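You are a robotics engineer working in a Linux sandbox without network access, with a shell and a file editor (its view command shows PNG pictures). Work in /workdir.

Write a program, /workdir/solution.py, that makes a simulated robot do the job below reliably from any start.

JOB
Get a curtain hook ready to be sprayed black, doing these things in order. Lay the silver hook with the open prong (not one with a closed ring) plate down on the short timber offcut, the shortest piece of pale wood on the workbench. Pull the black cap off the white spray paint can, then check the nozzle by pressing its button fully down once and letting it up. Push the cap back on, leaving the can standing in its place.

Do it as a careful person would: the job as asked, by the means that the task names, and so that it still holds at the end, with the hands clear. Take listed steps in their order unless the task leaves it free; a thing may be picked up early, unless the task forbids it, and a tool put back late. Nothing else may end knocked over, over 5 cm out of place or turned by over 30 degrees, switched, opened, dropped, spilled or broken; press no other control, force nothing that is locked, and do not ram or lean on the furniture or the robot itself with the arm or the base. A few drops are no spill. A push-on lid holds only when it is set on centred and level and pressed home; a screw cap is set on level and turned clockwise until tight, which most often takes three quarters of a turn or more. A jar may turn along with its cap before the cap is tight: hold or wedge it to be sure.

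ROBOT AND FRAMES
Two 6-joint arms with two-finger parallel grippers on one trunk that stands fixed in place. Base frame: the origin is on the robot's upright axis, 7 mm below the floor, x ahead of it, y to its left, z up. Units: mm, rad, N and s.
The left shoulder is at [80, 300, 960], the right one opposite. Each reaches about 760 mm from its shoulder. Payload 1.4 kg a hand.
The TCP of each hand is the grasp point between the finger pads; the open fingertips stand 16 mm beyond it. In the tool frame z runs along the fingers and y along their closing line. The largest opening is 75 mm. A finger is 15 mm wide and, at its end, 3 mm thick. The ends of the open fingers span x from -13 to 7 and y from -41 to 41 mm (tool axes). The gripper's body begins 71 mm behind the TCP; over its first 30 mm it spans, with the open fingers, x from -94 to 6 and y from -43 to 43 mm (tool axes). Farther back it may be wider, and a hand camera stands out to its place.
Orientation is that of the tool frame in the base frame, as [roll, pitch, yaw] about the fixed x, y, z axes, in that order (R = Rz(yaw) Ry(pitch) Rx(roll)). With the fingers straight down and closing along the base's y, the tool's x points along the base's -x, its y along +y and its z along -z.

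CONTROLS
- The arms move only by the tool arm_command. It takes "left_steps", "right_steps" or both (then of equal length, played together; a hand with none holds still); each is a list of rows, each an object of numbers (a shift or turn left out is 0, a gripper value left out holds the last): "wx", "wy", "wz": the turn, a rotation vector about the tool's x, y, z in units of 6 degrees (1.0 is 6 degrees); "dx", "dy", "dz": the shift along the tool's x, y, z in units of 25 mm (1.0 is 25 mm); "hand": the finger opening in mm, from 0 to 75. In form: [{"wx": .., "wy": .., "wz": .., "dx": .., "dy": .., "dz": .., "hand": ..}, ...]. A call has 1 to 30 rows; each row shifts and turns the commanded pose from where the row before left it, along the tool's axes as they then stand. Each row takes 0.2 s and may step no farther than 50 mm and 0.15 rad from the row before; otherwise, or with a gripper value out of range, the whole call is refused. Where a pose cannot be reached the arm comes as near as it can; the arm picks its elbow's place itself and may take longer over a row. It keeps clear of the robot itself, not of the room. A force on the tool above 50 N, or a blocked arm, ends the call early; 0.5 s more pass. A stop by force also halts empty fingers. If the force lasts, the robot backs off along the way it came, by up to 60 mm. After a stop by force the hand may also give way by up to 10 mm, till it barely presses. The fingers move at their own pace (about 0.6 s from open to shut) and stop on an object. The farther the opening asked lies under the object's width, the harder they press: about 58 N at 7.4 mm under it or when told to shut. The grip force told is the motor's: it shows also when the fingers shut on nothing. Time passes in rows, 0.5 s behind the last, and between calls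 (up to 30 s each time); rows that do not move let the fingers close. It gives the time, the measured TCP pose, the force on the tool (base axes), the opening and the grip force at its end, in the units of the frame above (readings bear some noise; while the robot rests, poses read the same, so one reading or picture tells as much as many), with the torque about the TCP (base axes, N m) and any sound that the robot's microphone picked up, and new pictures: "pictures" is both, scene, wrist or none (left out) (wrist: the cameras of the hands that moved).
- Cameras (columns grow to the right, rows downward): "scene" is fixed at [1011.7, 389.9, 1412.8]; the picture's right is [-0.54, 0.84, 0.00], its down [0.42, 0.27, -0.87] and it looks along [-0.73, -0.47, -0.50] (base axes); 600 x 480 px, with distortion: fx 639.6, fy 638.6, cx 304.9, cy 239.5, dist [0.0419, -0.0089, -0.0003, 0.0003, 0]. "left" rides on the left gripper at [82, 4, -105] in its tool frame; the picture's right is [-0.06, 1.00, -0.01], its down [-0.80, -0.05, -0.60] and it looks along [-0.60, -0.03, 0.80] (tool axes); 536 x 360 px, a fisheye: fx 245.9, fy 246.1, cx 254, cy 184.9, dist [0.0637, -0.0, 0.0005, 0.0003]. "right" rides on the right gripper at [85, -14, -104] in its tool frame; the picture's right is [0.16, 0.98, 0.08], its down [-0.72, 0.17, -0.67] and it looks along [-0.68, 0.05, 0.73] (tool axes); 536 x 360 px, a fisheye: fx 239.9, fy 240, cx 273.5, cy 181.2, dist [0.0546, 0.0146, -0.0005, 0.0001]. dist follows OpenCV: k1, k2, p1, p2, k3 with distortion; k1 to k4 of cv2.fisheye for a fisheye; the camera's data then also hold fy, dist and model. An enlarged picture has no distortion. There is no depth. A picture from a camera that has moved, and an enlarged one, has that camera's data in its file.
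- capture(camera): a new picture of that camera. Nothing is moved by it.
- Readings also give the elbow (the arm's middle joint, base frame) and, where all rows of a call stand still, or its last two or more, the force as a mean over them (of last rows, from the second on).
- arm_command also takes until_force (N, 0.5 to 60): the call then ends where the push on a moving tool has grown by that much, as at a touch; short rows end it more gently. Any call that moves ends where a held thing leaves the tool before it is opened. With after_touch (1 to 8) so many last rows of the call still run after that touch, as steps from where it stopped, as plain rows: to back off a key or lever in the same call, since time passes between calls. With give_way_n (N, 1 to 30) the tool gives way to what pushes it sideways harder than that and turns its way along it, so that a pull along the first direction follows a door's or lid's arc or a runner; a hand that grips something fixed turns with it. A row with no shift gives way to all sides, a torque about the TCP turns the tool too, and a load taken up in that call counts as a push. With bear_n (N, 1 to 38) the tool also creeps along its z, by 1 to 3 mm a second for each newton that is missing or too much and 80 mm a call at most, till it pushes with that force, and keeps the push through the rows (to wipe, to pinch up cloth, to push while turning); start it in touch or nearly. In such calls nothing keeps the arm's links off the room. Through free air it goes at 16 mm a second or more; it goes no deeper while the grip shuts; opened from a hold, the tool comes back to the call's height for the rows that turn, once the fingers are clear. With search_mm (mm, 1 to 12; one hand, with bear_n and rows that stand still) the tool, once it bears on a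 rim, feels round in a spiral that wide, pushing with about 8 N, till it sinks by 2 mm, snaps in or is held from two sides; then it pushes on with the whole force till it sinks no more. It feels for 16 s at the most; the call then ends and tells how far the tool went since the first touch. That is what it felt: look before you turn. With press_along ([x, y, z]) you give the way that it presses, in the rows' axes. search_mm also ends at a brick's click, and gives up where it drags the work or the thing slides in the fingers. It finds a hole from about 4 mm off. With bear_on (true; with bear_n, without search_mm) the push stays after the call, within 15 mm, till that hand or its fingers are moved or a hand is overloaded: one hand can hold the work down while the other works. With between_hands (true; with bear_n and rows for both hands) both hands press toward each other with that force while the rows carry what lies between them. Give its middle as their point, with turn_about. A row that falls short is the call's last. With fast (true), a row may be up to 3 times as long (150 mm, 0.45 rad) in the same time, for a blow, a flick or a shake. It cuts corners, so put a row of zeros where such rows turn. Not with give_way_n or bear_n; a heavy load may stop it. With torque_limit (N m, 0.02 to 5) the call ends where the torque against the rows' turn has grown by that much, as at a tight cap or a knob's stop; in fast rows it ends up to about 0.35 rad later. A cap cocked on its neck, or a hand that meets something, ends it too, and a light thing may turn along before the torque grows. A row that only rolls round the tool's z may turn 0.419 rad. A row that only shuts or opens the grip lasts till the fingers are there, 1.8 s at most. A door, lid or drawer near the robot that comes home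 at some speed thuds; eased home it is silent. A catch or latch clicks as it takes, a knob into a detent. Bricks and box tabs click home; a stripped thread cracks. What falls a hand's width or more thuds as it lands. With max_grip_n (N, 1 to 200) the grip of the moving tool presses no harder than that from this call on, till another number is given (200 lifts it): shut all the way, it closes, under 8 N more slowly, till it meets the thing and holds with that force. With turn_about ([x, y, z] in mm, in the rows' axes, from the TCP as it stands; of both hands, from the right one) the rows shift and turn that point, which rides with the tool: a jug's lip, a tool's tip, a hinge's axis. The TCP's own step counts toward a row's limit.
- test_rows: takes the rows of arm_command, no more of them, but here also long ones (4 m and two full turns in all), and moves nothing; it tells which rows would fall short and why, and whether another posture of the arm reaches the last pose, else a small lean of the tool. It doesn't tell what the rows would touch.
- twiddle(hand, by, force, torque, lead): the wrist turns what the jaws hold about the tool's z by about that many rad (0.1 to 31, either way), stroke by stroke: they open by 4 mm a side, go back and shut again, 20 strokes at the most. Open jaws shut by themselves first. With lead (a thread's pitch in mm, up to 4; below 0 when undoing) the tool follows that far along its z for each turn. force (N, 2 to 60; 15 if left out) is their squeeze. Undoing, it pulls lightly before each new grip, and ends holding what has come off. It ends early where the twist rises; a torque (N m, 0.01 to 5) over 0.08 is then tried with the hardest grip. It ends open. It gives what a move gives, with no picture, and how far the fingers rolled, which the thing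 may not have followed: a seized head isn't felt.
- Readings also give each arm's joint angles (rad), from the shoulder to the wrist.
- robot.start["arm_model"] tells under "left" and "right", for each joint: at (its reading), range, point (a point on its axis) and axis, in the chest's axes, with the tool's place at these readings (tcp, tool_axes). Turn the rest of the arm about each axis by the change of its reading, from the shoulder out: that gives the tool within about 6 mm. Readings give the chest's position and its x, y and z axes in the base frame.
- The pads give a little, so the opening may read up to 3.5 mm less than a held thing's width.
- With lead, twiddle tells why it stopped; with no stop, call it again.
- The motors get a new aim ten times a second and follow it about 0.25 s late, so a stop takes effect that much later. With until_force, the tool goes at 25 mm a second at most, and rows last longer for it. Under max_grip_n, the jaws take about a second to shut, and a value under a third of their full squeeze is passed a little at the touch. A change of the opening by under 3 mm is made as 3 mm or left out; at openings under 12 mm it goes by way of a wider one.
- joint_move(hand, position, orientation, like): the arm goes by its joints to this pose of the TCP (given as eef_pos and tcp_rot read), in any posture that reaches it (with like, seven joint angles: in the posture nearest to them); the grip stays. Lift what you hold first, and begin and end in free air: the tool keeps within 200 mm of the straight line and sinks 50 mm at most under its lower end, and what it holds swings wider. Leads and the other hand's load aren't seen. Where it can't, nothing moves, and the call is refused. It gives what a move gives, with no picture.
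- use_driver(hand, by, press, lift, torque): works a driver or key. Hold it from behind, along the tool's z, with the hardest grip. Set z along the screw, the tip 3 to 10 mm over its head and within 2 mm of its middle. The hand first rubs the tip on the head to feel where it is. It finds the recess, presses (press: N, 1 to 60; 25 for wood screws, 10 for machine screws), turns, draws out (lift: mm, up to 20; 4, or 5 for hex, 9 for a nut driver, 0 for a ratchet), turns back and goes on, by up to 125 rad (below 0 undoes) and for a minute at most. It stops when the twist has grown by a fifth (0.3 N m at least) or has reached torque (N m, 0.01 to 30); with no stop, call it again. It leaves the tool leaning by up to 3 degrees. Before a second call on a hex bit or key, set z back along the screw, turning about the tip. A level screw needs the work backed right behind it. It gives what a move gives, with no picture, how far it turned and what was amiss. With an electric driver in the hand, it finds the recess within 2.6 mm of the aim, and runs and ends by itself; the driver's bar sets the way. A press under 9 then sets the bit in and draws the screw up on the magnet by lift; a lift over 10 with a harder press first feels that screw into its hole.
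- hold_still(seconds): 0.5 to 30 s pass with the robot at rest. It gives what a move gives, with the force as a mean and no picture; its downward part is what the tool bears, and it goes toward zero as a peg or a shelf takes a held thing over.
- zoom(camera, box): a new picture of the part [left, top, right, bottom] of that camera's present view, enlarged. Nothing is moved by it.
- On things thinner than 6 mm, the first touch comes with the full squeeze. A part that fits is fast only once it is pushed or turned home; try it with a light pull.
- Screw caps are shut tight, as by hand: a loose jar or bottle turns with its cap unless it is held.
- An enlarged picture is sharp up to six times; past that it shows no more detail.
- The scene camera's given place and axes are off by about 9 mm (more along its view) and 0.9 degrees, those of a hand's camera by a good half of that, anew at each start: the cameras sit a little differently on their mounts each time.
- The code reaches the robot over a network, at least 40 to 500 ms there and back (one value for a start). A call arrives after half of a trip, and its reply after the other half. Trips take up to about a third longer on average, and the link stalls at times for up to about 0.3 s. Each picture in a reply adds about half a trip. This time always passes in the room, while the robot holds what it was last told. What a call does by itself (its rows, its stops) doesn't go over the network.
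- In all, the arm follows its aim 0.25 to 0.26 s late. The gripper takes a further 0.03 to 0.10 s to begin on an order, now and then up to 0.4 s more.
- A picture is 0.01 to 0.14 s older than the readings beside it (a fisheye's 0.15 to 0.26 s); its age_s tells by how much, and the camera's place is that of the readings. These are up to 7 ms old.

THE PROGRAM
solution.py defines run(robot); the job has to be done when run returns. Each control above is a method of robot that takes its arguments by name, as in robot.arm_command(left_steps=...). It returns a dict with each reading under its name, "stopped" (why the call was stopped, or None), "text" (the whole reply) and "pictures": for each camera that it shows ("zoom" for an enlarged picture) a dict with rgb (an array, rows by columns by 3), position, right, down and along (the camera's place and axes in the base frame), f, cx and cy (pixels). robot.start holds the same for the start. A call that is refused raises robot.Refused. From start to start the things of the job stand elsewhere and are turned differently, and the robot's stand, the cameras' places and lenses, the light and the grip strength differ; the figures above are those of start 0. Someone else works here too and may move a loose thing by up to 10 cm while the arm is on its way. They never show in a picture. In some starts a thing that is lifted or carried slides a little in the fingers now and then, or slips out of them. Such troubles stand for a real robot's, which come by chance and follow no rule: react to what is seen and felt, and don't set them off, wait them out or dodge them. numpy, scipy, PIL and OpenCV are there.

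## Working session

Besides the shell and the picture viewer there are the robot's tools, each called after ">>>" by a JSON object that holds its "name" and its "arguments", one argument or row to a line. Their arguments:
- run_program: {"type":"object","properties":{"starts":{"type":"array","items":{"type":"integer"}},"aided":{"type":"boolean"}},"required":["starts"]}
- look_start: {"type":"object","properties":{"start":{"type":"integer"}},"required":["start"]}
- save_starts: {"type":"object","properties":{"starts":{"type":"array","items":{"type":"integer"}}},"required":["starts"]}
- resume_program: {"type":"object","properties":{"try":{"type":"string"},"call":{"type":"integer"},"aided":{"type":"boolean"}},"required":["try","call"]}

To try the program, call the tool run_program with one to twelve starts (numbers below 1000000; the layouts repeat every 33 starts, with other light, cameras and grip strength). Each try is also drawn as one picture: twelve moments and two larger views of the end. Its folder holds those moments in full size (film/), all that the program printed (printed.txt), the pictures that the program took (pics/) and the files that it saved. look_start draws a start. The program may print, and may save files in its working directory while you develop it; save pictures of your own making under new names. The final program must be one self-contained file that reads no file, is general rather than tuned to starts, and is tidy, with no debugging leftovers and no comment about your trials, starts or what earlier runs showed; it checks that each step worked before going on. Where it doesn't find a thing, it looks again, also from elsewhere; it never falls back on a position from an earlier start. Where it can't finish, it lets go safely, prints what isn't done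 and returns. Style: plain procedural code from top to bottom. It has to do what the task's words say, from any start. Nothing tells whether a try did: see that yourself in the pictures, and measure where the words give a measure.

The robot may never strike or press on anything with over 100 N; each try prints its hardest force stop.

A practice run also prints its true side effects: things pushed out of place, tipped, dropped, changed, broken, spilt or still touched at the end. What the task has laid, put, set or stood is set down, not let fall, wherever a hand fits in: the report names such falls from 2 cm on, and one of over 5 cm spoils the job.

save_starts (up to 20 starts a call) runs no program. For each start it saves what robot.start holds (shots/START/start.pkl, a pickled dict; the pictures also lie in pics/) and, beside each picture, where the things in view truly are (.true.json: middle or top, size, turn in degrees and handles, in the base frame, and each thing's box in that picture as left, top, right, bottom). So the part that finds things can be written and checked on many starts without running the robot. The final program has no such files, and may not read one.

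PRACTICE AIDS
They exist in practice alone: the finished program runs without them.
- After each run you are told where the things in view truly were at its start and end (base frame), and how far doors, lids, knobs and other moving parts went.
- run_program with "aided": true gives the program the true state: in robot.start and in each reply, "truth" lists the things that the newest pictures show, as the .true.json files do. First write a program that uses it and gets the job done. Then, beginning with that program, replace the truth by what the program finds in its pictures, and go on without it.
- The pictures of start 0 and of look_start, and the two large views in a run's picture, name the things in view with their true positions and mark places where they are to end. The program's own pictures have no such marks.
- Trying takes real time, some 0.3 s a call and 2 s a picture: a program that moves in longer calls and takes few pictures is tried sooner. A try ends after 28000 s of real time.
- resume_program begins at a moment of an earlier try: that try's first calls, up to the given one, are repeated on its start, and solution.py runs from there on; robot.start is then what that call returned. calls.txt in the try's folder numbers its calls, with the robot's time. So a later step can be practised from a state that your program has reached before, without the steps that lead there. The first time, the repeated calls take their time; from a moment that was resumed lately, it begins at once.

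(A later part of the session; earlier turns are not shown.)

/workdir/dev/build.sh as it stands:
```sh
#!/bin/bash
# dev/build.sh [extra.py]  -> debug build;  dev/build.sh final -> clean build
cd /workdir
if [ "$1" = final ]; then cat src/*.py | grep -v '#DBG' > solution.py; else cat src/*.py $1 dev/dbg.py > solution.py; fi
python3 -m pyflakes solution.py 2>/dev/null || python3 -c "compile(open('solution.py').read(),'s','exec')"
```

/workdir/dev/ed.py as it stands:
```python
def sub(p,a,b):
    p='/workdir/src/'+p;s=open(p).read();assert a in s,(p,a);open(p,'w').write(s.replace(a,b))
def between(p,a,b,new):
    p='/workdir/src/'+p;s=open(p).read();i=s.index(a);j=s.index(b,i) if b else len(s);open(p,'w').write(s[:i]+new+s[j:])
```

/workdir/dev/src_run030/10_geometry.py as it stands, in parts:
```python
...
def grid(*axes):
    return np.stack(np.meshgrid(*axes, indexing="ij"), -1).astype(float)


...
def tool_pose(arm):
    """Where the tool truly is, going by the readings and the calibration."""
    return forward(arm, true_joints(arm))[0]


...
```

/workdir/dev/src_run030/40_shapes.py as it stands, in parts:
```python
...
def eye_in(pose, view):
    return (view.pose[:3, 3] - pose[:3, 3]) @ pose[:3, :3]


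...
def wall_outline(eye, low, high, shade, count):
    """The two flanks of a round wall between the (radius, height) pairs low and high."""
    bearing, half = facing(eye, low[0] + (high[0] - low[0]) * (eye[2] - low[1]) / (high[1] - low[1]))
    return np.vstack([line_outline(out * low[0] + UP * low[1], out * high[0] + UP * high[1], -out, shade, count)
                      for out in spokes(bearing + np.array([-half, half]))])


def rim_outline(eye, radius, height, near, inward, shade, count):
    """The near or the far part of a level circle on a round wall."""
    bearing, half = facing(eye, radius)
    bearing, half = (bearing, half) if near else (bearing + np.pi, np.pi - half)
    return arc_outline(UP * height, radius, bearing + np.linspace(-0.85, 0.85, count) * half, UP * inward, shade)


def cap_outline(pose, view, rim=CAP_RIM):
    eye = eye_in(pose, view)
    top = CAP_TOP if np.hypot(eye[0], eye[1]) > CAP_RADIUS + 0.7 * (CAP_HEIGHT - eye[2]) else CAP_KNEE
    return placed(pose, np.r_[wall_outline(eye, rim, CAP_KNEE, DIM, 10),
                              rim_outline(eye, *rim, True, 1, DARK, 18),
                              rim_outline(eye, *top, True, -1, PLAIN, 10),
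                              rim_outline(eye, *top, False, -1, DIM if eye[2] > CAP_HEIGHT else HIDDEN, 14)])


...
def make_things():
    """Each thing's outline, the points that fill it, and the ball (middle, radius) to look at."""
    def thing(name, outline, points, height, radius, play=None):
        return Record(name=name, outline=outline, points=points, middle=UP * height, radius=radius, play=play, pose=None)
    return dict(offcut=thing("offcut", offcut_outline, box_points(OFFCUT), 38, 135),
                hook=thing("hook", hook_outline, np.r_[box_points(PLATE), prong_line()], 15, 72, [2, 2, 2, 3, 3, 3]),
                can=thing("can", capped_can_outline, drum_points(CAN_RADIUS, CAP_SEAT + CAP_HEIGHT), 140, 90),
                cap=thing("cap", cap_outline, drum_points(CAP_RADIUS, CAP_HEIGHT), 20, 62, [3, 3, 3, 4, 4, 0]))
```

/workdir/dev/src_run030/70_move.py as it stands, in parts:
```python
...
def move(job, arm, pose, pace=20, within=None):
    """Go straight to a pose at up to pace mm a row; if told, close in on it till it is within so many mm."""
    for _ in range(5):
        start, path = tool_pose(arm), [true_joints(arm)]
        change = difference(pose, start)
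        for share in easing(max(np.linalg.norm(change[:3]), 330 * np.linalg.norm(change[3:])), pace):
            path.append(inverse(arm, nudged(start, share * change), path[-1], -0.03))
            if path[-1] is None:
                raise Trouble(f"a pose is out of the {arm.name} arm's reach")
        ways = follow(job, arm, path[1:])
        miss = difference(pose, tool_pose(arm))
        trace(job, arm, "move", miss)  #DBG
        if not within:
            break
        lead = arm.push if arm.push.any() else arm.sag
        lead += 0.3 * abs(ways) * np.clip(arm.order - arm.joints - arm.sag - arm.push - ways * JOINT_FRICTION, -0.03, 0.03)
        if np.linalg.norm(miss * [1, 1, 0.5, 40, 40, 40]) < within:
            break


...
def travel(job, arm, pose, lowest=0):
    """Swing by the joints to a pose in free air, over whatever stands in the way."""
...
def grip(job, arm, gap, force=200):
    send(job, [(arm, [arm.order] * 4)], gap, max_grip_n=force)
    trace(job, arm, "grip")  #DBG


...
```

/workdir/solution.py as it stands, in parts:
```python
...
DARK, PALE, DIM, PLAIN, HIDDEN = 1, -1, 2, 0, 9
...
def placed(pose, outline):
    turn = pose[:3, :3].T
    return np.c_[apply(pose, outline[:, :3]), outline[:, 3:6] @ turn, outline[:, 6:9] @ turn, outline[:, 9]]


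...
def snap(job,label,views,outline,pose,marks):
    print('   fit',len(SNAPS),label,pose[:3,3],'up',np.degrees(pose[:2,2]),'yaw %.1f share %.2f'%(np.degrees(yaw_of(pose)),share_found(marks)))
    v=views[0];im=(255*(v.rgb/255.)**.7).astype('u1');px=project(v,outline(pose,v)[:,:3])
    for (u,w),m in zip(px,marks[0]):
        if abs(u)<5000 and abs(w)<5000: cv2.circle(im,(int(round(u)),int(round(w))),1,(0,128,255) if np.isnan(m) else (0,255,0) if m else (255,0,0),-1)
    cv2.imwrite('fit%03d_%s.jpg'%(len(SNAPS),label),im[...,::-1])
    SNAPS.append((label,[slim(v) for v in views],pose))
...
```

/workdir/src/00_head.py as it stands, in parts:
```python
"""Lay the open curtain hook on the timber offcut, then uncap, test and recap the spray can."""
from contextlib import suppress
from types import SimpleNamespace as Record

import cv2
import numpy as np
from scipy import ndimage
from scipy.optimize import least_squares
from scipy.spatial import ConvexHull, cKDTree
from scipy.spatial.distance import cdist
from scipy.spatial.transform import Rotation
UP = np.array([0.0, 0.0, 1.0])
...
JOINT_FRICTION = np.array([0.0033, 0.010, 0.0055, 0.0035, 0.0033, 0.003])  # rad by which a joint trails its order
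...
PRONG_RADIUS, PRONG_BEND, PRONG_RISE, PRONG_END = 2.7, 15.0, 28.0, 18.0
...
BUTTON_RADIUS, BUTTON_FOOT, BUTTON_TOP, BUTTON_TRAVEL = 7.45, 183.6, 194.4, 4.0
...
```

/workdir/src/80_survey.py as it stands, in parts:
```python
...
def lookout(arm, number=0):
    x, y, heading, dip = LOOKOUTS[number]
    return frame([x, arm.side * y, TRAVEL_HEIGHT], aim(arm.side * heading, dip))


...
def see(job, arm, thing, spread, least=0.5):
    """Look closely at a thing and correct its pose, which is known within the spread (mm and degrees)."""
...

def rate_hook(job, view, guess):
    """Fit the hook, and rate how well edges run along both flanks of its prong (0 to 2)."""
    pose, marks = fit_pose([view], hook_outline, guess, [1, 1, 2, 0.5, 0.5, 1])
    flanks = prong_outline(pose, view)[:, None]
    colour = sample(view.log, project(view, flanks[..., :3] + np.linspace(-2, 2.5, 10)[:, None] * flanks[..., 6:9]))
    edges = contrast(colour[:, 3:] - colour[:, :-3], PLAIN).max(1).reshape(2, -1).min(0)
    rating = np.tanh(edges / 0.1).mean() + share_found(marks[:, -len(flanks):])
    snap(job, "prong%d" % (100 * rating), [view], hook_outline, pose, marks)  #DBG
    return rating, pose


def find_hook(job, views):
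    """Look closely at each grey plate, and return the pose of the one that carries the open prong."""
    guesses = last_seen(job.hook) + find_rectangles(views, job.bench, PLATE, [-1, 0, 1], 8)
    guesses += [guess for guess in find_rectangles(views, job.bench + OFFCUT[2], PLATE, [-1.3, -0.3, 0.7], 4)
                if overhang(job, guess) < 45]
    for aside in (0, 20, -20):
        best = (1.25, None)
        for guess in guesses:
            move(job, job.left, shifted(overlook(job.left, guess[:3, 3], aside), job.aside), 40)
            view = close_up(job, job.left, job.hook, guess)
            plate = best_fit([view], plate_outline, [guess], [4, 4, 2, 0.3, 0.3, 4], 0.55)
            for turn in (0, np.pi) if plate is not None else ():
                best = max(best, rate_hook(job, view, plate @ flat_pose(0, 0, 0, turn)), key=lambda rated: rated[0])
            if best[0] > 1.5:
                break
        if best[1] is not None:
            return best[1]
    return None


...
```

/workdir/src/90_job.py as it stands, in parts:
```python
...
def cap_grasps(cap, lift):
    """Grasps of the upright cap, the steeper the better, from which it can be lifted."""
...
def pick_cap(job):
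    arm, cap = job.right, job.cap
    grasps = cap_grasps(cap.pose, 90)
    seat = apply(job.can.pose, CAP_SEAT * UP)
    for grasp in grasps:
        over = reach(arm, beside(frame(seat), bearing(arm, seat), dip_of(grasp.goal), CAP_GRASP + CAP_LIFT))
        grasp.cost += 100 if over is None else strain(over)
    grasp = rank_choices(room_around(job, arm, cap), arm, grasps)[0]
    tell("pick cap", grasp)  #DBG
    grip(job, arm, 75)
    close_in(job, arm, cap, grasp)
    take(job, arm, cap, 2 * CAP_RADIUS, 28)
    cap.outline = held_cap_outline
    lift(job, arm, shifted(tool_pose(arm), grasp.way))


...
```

View /workdir/runs/032_start82/film.png

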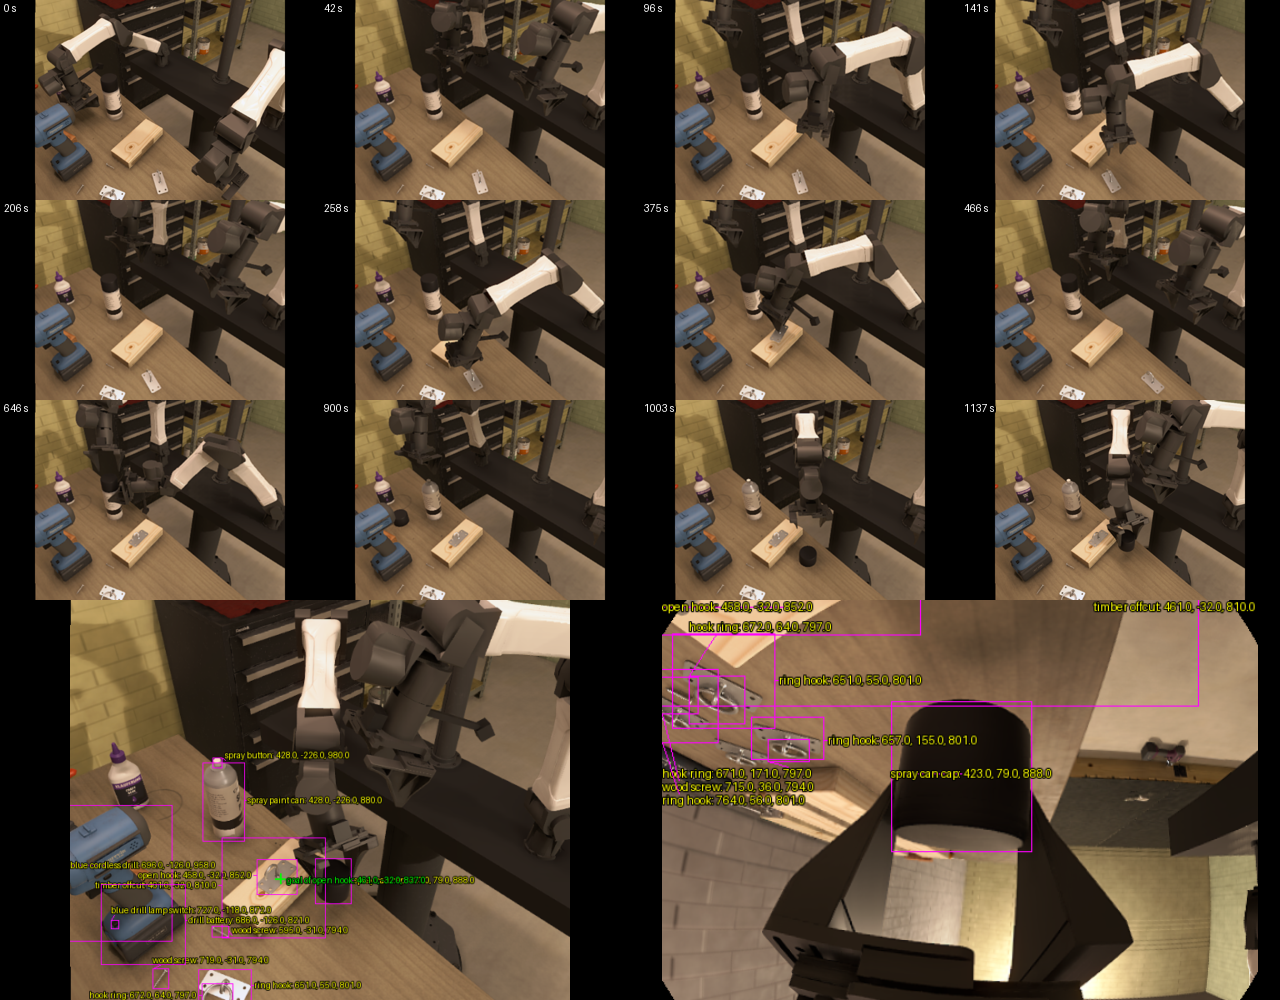

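```bash
cd /workdir/dev && python3 - <<'E'
from ed import *
sub('90_job.py','''    arm, cap = job.right, job.cap
    grasps = cap_grasps(cap.pose, 90)
''','''    arm, cap = job.right, job.cap
    travel(job, job.left, lookout(job.left))
    grasps = cap_grasps(cap.pose, 90)
''')
E
cd /workdir; grep -B9 -A6 "^STOP" runs/032_start106/trace.txt | cut -c1-130; grep -h "plan park" runs/0{26,28,30,31}_*/trace.txt | cut -c13-90 | awk '{printf "%s | ",$0} END{print ""}' | sed 's/heading/h/g;s/clear/c/g;s/  */ /g'
```

```text
#102 284.1 l move [461.3 376.  875.9] miss [-1.6 -0.1 -3. ] [0.  0.2 0.1] F [-1.9  0.1  1.7] gap 36.0 0.1
#103 285.8 l move [460.7 375.7 874.2] miss [-0.9  0.2 -1.3] [0.  0.2 0.1] F [-0.1  0.7  2.4] gap 36.0 0.1
   fit 16 hook [484.1 380.9 805.3] up [ 0.1 -0.1] yaw -169.4 share 0.86
#105 288.5 l move [465.6 378.1 854.3] miss [-0.4 -0.8 -1. ] [-0.2  0.1 -0.2] F [-0.7 -1.2  2.1] gap 36.0 0.1
   fit 17 hook [484.2 381.3 805.8] up [ 0.1 -0.3] yaw -169.3 share 0.76
#107 291.1 l move [468.3 378.5 840.6] miss [ 0.5 -0.2 -0.9] [ 0.2  0.2 -0. ] F [ 0.6 -1.3  2.4] gap 36.0 0.2
   fit 18 hook [483.8 381.4 805.8] up [ 0.1 -0.2] yaw -169.3 share 0.81
#109 293.4 l grip [468.2 378.5 840.1] miss [0. 0. 0.] [0. 0. 0.] F [ 0.2 -0.4  1.8] gap 4.4 53.9
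   TRUE 110 open hook [474.0, 379.0, 829.0] -166.0 0
STOP est position: [-0.0, 0.1, 959.9] | chest axes: [[1.0, 0.0, 0.0], [0.0, 1.0, 0.0], [0.0, 0.0, 1.0]] | stopped in row 12 (left 
Trouble: an arm stopped: stopped in row 12 (left hand): the held thing left the tool; the commanded pose is now the measured one.
#112 299.9 r move [ 349.6 -399.1 1082.5] miss [ 0.4 -0.9 -2.5] [ 0.1  0.7 -0. ] F [ 2.4 -2.9  2.4] gap 75.0 0.0
#113 301.7 l grip [455.1 376.2 894.6] miss [0. 0. 0.] [0. 0. 0.] F [-0.1 -0.   0.3] gap 36.0 0.0
#114 303.3 l move [454.5 376.1 895.7] miss [-0.2 -0.2  0.8] [-0.  -0.2 -0.1] F [ 3.3  0.2 -0.1] gap 36.0 0.0
   travel clear 99 legs 1
#115 305.2 r travel [ 348.7 -399.8 1080.5] miss [ 1.3 -0.2 -0.5] [ 0.2 -0.1  0.2] F [-1.6 -0.8 -1.4] gap 75.0 0.1
 [ 519.3 -360.1 827.1] h -7 dip 45 c 29 cost 4 | [ 519.5 -319.5 826.4] h -47 dip 55 c 29 cost 9 | [ 540.2 -400. 817.2] h -12 dip 55 c 44 cost 4 | [ 440.8 -400.5 834.1] h -15 dip 55 c 43 cost 2 | [ 500.6 -380.1 819.4] h -10 dip 60 c 46 cost 3 | [ 460.3 -440. 825.3] h -19 dip 60 c 37 cost 2 | [ 459.5 -360. 832.1] h -9 dip 60 c 44 cost 2 | [ 420.3 -400.6 837.6] h -16 dip 55 c 44 cost 1 | [ 439.4 -400.4 818.9] h -15 dip 69 c 47 cost 2 | [ 479.4 -380.3 828.3] h -11 dip 56 c 35 cost 3 | [ 498.9 -400.1 833.7] h -13 dip 59 c 46 cost 3 | [ 439.8 -400.2 828.2] h -15 dip 50 c 41 cost 2 | [ 478.2 -399.8 820.4] h -13 dip 60 c 45 cost 3 | [ 460.8 -480.4 836.6] h -24 dip 60 c 30 cost 3 | [ 539.9 -399.8 814.3] h -12 dip 50 c 37 cost 4 | [ 519.4 -320.1 833.4] h -2 dip 45 c 34 cost 5 | [ 520.1 -239.9 829.3] h 7 dip 59 c 31 cost 3 | [ 460.1 -360.7 822.2] h -54 dip 60 c 27 cost 10 | [ 459.3 -240.3 828.5] h 9 dip 60 c 39 cost 3 | [ 599.7 -419.9 824.9] h -13 dip 55 c 32 cost 6 | [ 579.9 -180.3 817.5] h 13 dip 59 c 28 cost 4 | [ 539. -539.5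 818.8] h -27 dip 55 c 31 cost 19 | [461.2 385.7 814.4] h 14 dip 63 c 45 cost 2 | [ 560.4 -520.4 814.3] h -24 dip 59 c 20 cost 17 | [ 498.3 -360. 820.7] h -8 dip 55 c 42 cost 3 | [ 480.4 -240. 825.2] h 8 dip 60 c 44 cost 3 | [ 461.4 -440.7 836.9] h -19 dip 55 c 33 cost 6 | [ 559.3 -500.1 830.4] h -22 dip 54 c 32 cost 7 | [ 559.3 -339.9 831.9] h -5 dip 55 c 43 cost 3 | [ 482.2 -320.5 828.9] h -3 dip 54 c 35 cost 3 | [ 540.2 -300.2 827.7] h 0 dip 55 c 43 cost 3 | [ 540.7 -240. 827. ] h 7 dip 60 c 31 cost 3 | 
```

```bash
cd /workdir && dev/build.sh final && wc -l solution.py && awk 'length>120{print FILENAME":"FNR": "length": "$0}' solution.py; python3 - <<'E'
import ast,re
s=open('solution.py').read();t=ast.parse(s)
names=[n.name for n in t.body if isinstance(n,(ast.FunctionDef,ast.ClassDef))]
for n in t.body:
    if isinstance(n,ast.Assign):
        names+=[x.id for x in ast.walk(n.targets[0]) if isinstance(x,ast.Name)]
    if isinstance(n,(ast.Import,ast.ImportFrom)): names+=[a.asname or a.name for a in n.names]
loads={x.id for x in ast.walk(t) if isinstance(x,ast.Name) and isinstance(x.ctx,ast.Load)}
print('unused',[n for n in names if n not in loads],'dups',[n for n in set(names) if names.count(n)>1])
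for f in ast.walk(t):
    if isinstance(f,ast.FunctionDef):
        st={x.id for x in ast.walk(f) if isinstance(x,ast.Name) and isinstance(x.ctx,ast.Store)}|{a.arg for a in f.args.args}
        ld={x.id for x in ast.walk(f) if isinstance(x,ast.Name) and isinstance(x.ctx,ast.Load)}
        if st-ld-{'_'}: print(f.name,st-ld-{'_'})
import builtins
allst={x.id for x in ast.walk(t) if isinstance(x,ast.Name) and isinstance(x.ctx,ast.Store)}|{a.arg for a in ast.walk(t) if isinstance(a,ast.arg)}|{f.name for f in ast.walk(t) if isinstance(f,ast.FunctionDef)}|set(names)|set(dir(builtins))
print('undefined',loads-allst)
E
grep -n "#" solution.py | grep -v -- "------"; grep -n "print(" solution.py; sed -n '1,75p' src/10_geometry.py; sed -n '/^def lens/,$p' src/10_geometry.py
```

```text
1658 solution.py
solution.py:195: 122:     view = Record(arm=arm, rgb=np.asarray(picture["rgb"], np.uint8), model=picture.get("model"), dist=picture.get("dist"))
solution.py:601: 121:     return placed(pose, np.r_[wall_outline(eye, (BUTTON_RADIUS, BUTTON_FOOT), (BUTTON_RADIUS, BUTTON_TOP - 1), PLAIN, 6),
solution.py:635: 121:         return Record(name=name, outline=outline, points=points, middle=UP * height, radius=radius, play=play, pose=None)
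solution.py:745: 128:     return ConvexHull(points[top, :2]).equations - [0, 0, 15], np.dstack([points[..., :2], free * top])[::4, ::4].reshape(-1, 3)
solution.py:810: 121:     off_bench = np.maximum(bulky[:, 2] - room.bench, (bulky[:, :2] @ room.edges[:, :2].T + room.edges[:, 2]).max(1) - 15)
solution.py:918: 123:         lead += 0.3 * abs(ways) * np.clip(arm.order - arm.joints - arm.sag - arm.push - ways * JOINT_FRICTION, -0.03, 0.03)
solution.py:1224: 121:     arm.opening, arm.width, arm.held, arm.hold = round(arm.gap), width, thing, np.linalg.inv(tool_pose(arm)) @ thing.pose
solution.py:1291: 122:     for dip, heading, skew in grid((80, 70, 62, 55, 50, 45, 38), (0, 90, 180, 270), (0, -15, 15, -30, 30)).reshape(-1, 3):
solution.py:1296: 125:                              width=2 * PRONG_RADIUS + across * 2 * PRONG_BEND, opening=60 if across else 36 + abs(skew) / 2))
unused ['run'] dups []
offcut_outline {'view'}
plate_outline {'view'}
move {'lead'}
rate_hook {'job'}
undefined {'trouble'}
15:# Slices of a finger from its tip to its root: tool z, lowest tool x, thickness.
18:# A finger's outline as its camera sees it: tool x, distance from the pad's face, tool z.
23:JOINT_FRICTION = np.array([0.0033, 0.010, 0.0055, 0.0035, 0.0033, 0.003])  # rad by which a joint trails its order
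25:JOINT_STIFFNESS = np.array([80e3, 80e3, 80e3, 10e3, 10e3, 10e3])  # N mm / rad
26:MOST_LEAD = 0.65  # rad by which the order may lead the tool before the arm counts as blocked
27:PRESS_REACH = 510.0  # within this distance of its upright axis an arm can press down steeply
29:# Shapes of the things (mm). Each thing's origin lies in the middle of its underside.
35:DOME_FOOT, DOME_KNEE, DOME_TOP = (30.8, 158.0), (26.5, 167.5), (14.9, 178.8)  # radius, height
41:CAP_SINK = 4.7  # by so much the cap looks lower where it stands on the bench
42:CAP_GRASP = 33.0  # height of the TCP over the cap's rim
43:CAP_LIFT = 48.0  # takes the cap clear over the button
44:GRAIN = 6.0  # radius of the balls that stand for obstacles
47:LOOKOUTS = [(350, 400, 5, 70), (410, 300, 0, 64), (370, 110, -20, 66), (340, 200, -10, 70)]  # x, y, heading, dip
263:# An outline is an array with one row for each point: place, tangent, the direction
264:# toward the thing's inside, and how the inside looks (DARK, PALE, DIM for mostly
265:# dark, or PLAIN for anyhow; HIDDEN if unseen).
448:    flex = [0.0015 + 0.006 * view.joints[1] ** 2 for view in views]  # a stretched arm bends more
749:# Bodies are sets of balls: rows of x, y, z and radius.
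1536:        print("The button was pressed, but it was not seen to go fully down and up again.")
1642:    print("Not done:", ", ".join(step for step, done in steps if not done) or "the last check")
1654:            print("The hook lies on the offcut; the can is tested and capped again.")
1657:            print(f"Trouble: {trouble}.")


# ---------------------------------------------------------------- geometry

def rot(vector):
    return cv2.Rodrigues(np.array(vector, float))[0]


def rotvec(matrix):
    return Rotation.from_matrix(matrix).as_rotvec()


def unit(vectors):
    return vectors / (np.linalg.norm(vectors, axis=-1, keepdims=True) + 1e-12)


def frame(position, axes=np.eye(3)):
    pose = np.eye(4)
    pose[:3, :3], pose[:3, 3] = axes, position
    return pose


def apply(pose, points):
    return np.asarray(points, float) @ pose[:3, :3].T + pose[:3, 3]


def shifted(pose, shift):
    return frame(pose[:3, 3] + shift, pose[:3, :3])


def nudged(pose, change):
    """The pose shifted by change[:3] and turned about itself by change[3:6]."""
    return frame(pose[:3, 3] + change[:3], rot(change[3:6]) @ pose[:3, :3])


def difference(goal, pose):
    return np.r_[goal[:3, 3] - pose[:3, 3], rotvec(goal[:3, :3] @ pose[:3, :3].T)]


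def flat_pose(x, y, z, yaw=0.0):
    return frame([x, y, z], rot([0, 0, yaw]))


def yaw_of(pose):
    return np.arctan2(pose[1, 0], pose[0, 0])


def levelled(pose):
    return flat_pose(*pose[:3, 3], yaw_of(pose))


def tilt_of(pose):
    return np.degrees(np.arccos(np.clip(pose[2, 2], -1, 1)))


def turn_between(a, b):
    """The shortest rotation that takes direction a to direction b."""
    axis = np.cross(a, b)
    return rot(unit(axis) * np.arctan2(np.linalg.norm(axis), np.dot(a, b)))


def aim(heading, dip):
    """Tool axes for a compass heading and a dip (degrees), closing line level."""
    return rot([0, 0, np.radians(heading)]) @ rot([0, np.radians(90 + dip), 0])


def grid(*axes):
    return np.stack(np.meshgrid(*axes, indexing="ij"), -1).astype(float)


def forward(arm, joints):
    """Tool pose, Jacobian and joint places for the joint angles."""
    turn, shift, axes, places = np.eye(3), np.zeros(3), [], []
    for axis, point, angle in zip(arm.axes, arm.points, joints - arm.zero):
        axes.append(turn @ axis)
def lens(view, points):
    """Pixels of points that are given in the camera's own axes."""
    xy, z = points[..., :2], points[..., 2:]
    if view.model == "fisheye":
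        radius = np.linalg.norm(xy, axis=-1, keepdims=True) + 1e-9
        angle = np.arctan2(radius, z)
        xy = xy / radius * angle * np.polyval(np.r_[view.dist[::-1], 1], np.minimum(angle, 1.4) ** 2)
    else:
        xy = np.where(z > 1, xy / np.maximum(z, 1), 50.0)
        if view.dist is not None:
            square = np.minimum((xy ** 2).sum(-1, keepdims=True), 1)
            xy = xy * (1 + view.dist[0] * square + view.dist[1] * square ** 2)
    return xy * view.focal + view.centre


def project(view, points):
    return lens(view, (points - view.pose[:3, 3]) @ view.pose[:3, :3])


def pixel_rays(view, pixels):
    """Unit rays of a hand camera's pixels, in the camera's own axes."""
    xy = (pixels - view.centre) / view.focal
    radius = np.linalg.norm(xy, axis=-1, keepdims=True) + 1e-9
    angle = np.arctan(radius)
    if view.model == "fisheye":
        for _ in range(8):
            angle = radius / np.polyval(np.r_[view.dist[::-1], 1], angle ** 2)
    return np.concatenate([xy / radius * np.sin(angle), np.cos(angle)], -1)


def sample(image, pixels):
    """Image values at an array of pixels; zero outside the picture."""
    flat = np.clip(pixels.reshape(-1, 2), -9, 9999).astype(np.float32)
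    padded = np.r_[flat, np.zeros((-len(flat) % 1024, 2), np.float32)].reshape(-1, 1024, 2)
    values = cv2.remap(image, padded, None, cv2.INTER_LINEAR)
    return values.reshape((-1,) + image.shape[2:])[:len(flat)].reshape(pixels.shape[:-1] + image.shape[2:])


def clear_pixels(view):
    """1 where the picture shows the room, 0 on the camera's own hand and the lens's rim."""
    clear = np.ones(view.rgb.shape[:2], np.float32)
    if view.arm is not None:
        parts = [grid([-95, -65, -35, -5, 8], np.linspace(-70, 70, 9), [-68, -130]).reshape(-1, 3)]
        for side in (-1, 1):
            slices = [grid([low, 7], side * (view.gap / 2 + np.array([0, thick])), [z]).reshape(-1, 3)
                      for z, low, thick in FINGER]
            parts += [np.r_[a, b] for a, b in zip(slices, slices[1:])]
        for part in parts:
            points = apply(np.linalg.inv(view.arm.mount), part)
            pixels = lens(view, points[points[:, 2] > 5])
            cv2.fillConvexPoly(clear, cv2.convexHull(np.round(pixels).astype(np.int32)), 0)
    if view.model == "fisheye":
        clear[cv2.blur(view.rgb.max(2), (3, 3)) < 4] = 0
    return cv2.erode(clear, np.ones((7, 7)), borderValue=0)
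```

```bash
cd /workdir/dev && python3 - <<'E'
from ed import *
sub('10_geometry.py','''    view = Record(arm=arm, rgb=np.asarray(picture["rgb"], np.uint8), model=picture.get("model"), dist=picture.get("dist"))
''','''    view = Record(arm=arm, model=picture.get("model"), dist=picture.get("dist"))
    view.rgb = np.asarray(picture["rgb"], np.uint8)
''')
sub('40_shapes.py','''    eye = eye_in(pose, view)
    return placed(pose, np.r_[wall_outline(eye, (BUTTON_RADIUS, BUTTON_FOOT), (BUTTON_RADIUS, BUTTON_TOP - 1), PLAIN, 6),
                              rim_outline(eye, BUTTON_RADIUS, BUTTON_FOOT, True, 1, PLAIN, 10),
''','''    eye, foot = eye_in(pose, view), (BUTTON_RADIUS, BUTTON_FOOT)
    return placed(pose, np.r_[wall_outline(eye, foot, (BUTTON_RADIUS, BUTTON_TOP - 1), PLAIN, 6),
                              rim_outline(eye, *foot, True, 1, PLAIN, 10),
''')
sub('40_shapes.py','''    """Each thing's outline, the points that fill it, and the ball (middle, radius) to look at."""''',
'''    """Each thing's outline, the points that fill it, the ball (middle, radius) to look at, and its play in a grip."""''')
sub('40_shapes.py','''middle=UP * height, radius=radius, play=play, pose=None)''','''middle=UP * height, radius=radius,
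                      play=play, pose=None)''')
sub('50_find.py','''    return ConvexHull(points[top, :2]).equations - [0, 0, 15], np.dstack([points[..., :2], free * top])[::4, ::4].reshape(-1, 3)
''','''    spots = np.dstack([points[..., :2], free * top])[::4, ::4].reshape(-1, 3)
    return ConvexHull(points[top, :2]).equations - [0, 0, 15], spots
''')
sub('60_clear.py','''    off_bench = np.maximum(bulky[:, 2] - room.bench, (bulky[:, :2] @ room.edges[:, :2].T + room.edges[:, 2]).max(1) - 15)
''','''    past_edge = (bulky[:, :2] @ room.edges[:, :2].T + room.edges[:, 2]).max(1) - 15
    off_bench = np.maximum(bulky[:, 2] - room.bench, past_edge)
''')
sub('70_move.py','''        lead = arm.push if arm.push.any() else arm.sag
        lead += 0.3 * abs(ways) * np.clip(arm.order - arm.joints - arm.sag - arm.push - ways * JOINT_FRICTION, -0.03, 0.03)
''','''        lag = abs(ways) * np.clip(arm.order - arm.joints - arm.sag - arm.push - ways * JOINT_FRICTION, -0.03, 0.03)
        if arm.push.any():
            arm.push += 0.3 * lag
        else:
            arm.sag += 0.3 * lag
''')
sub('90_job.py','''    arm.opening, arm.width, arm.held, arm.hold = round(arm.gap), width, thing, np.linalg.inv(tool_pose(arm)) @ thing.pose
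''','''    arm.opening, arm.width, arm.held = round(arm.gap), width, thing
    arm.hold = np.linalg.inv(tool_pose(arm)) @ thing.pose
''')
sub('90_job.py','''    for dip, heading, skew in grid((80, 70, 62, 55, 50, 45, 38), (0, 90, 180, 270), (0, -15, 15, -30, 30)).reshape(-1, 3):
''','''    for dip, heading, skew in product((80, 70, 62, 55, 50, 45, 38), (0, 90, 180, 270), (0, -15, 15, -30, 30)):
''')
sub('90_job.py','''                             width=2 * PRONG_RADIUS + across * 2 * PRONG_BEND, opening=''','''                             width=2 * PRONG_RADIUS + across * 2 * PRONG_BEND,
                             opening=''')
sub('00_head.py','''"""Lay the open curtain hook on the timber offcut, then uncap, test and recap the spray can."""
from contextlib import suppress
''','''"""Lay the open curtain hook on the timber offcut, then uncap, test and recap the spray can.

The hand cameras first calibrate the arms and find the things by their outlines. The left hand lays
the hook and holds the can. The right hand pulls the cap, stands it on the bench, presses the button
and pushes the cap back on. Each step is checked by sight, grip width or sound; if one fails, the
hands back off, look at the bench anew and go on from what they see.
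"""
from contextlib import suppress
from itertools import product
''')
sub('80_survey.py','def rate_hook(job, view, guess):','def rate_hook(view, guess):')
sub('80_survey.py','''    snap(job, "prong%d"''','''    snap(None, "prong%d"''')
sub('80_survey.py','rate_hook(job, view, plate','rate_hook(view, plate')
sub('90_job.py','The hook lies on the offcut; the can is tested and capped again.','The hook lies on the offcut and the can is capped again.')
E
cd /workdir; dev/build.sh final; awk 'length>120' solution.py; grep -c DBG solution.py; grep -n "snap(\|trace(\|tell(\|tr(job\|truth" solution.py; rm -rf dev/src_final1; cp -r src dev/src_final1; python3 -c "print([(s,s%33) for s in range(200,212)])"
```

```text
0
326:    width = max(np.sqrt(np.trace(normal)) / 4, 1.0)
[(200, 2), (201, 3), (202, 4), (203, 5), (204, 6), (205, 7), (206, 8), (207, 9), (208, 10), (209, 11), (210, 12), (211, 13)]
```

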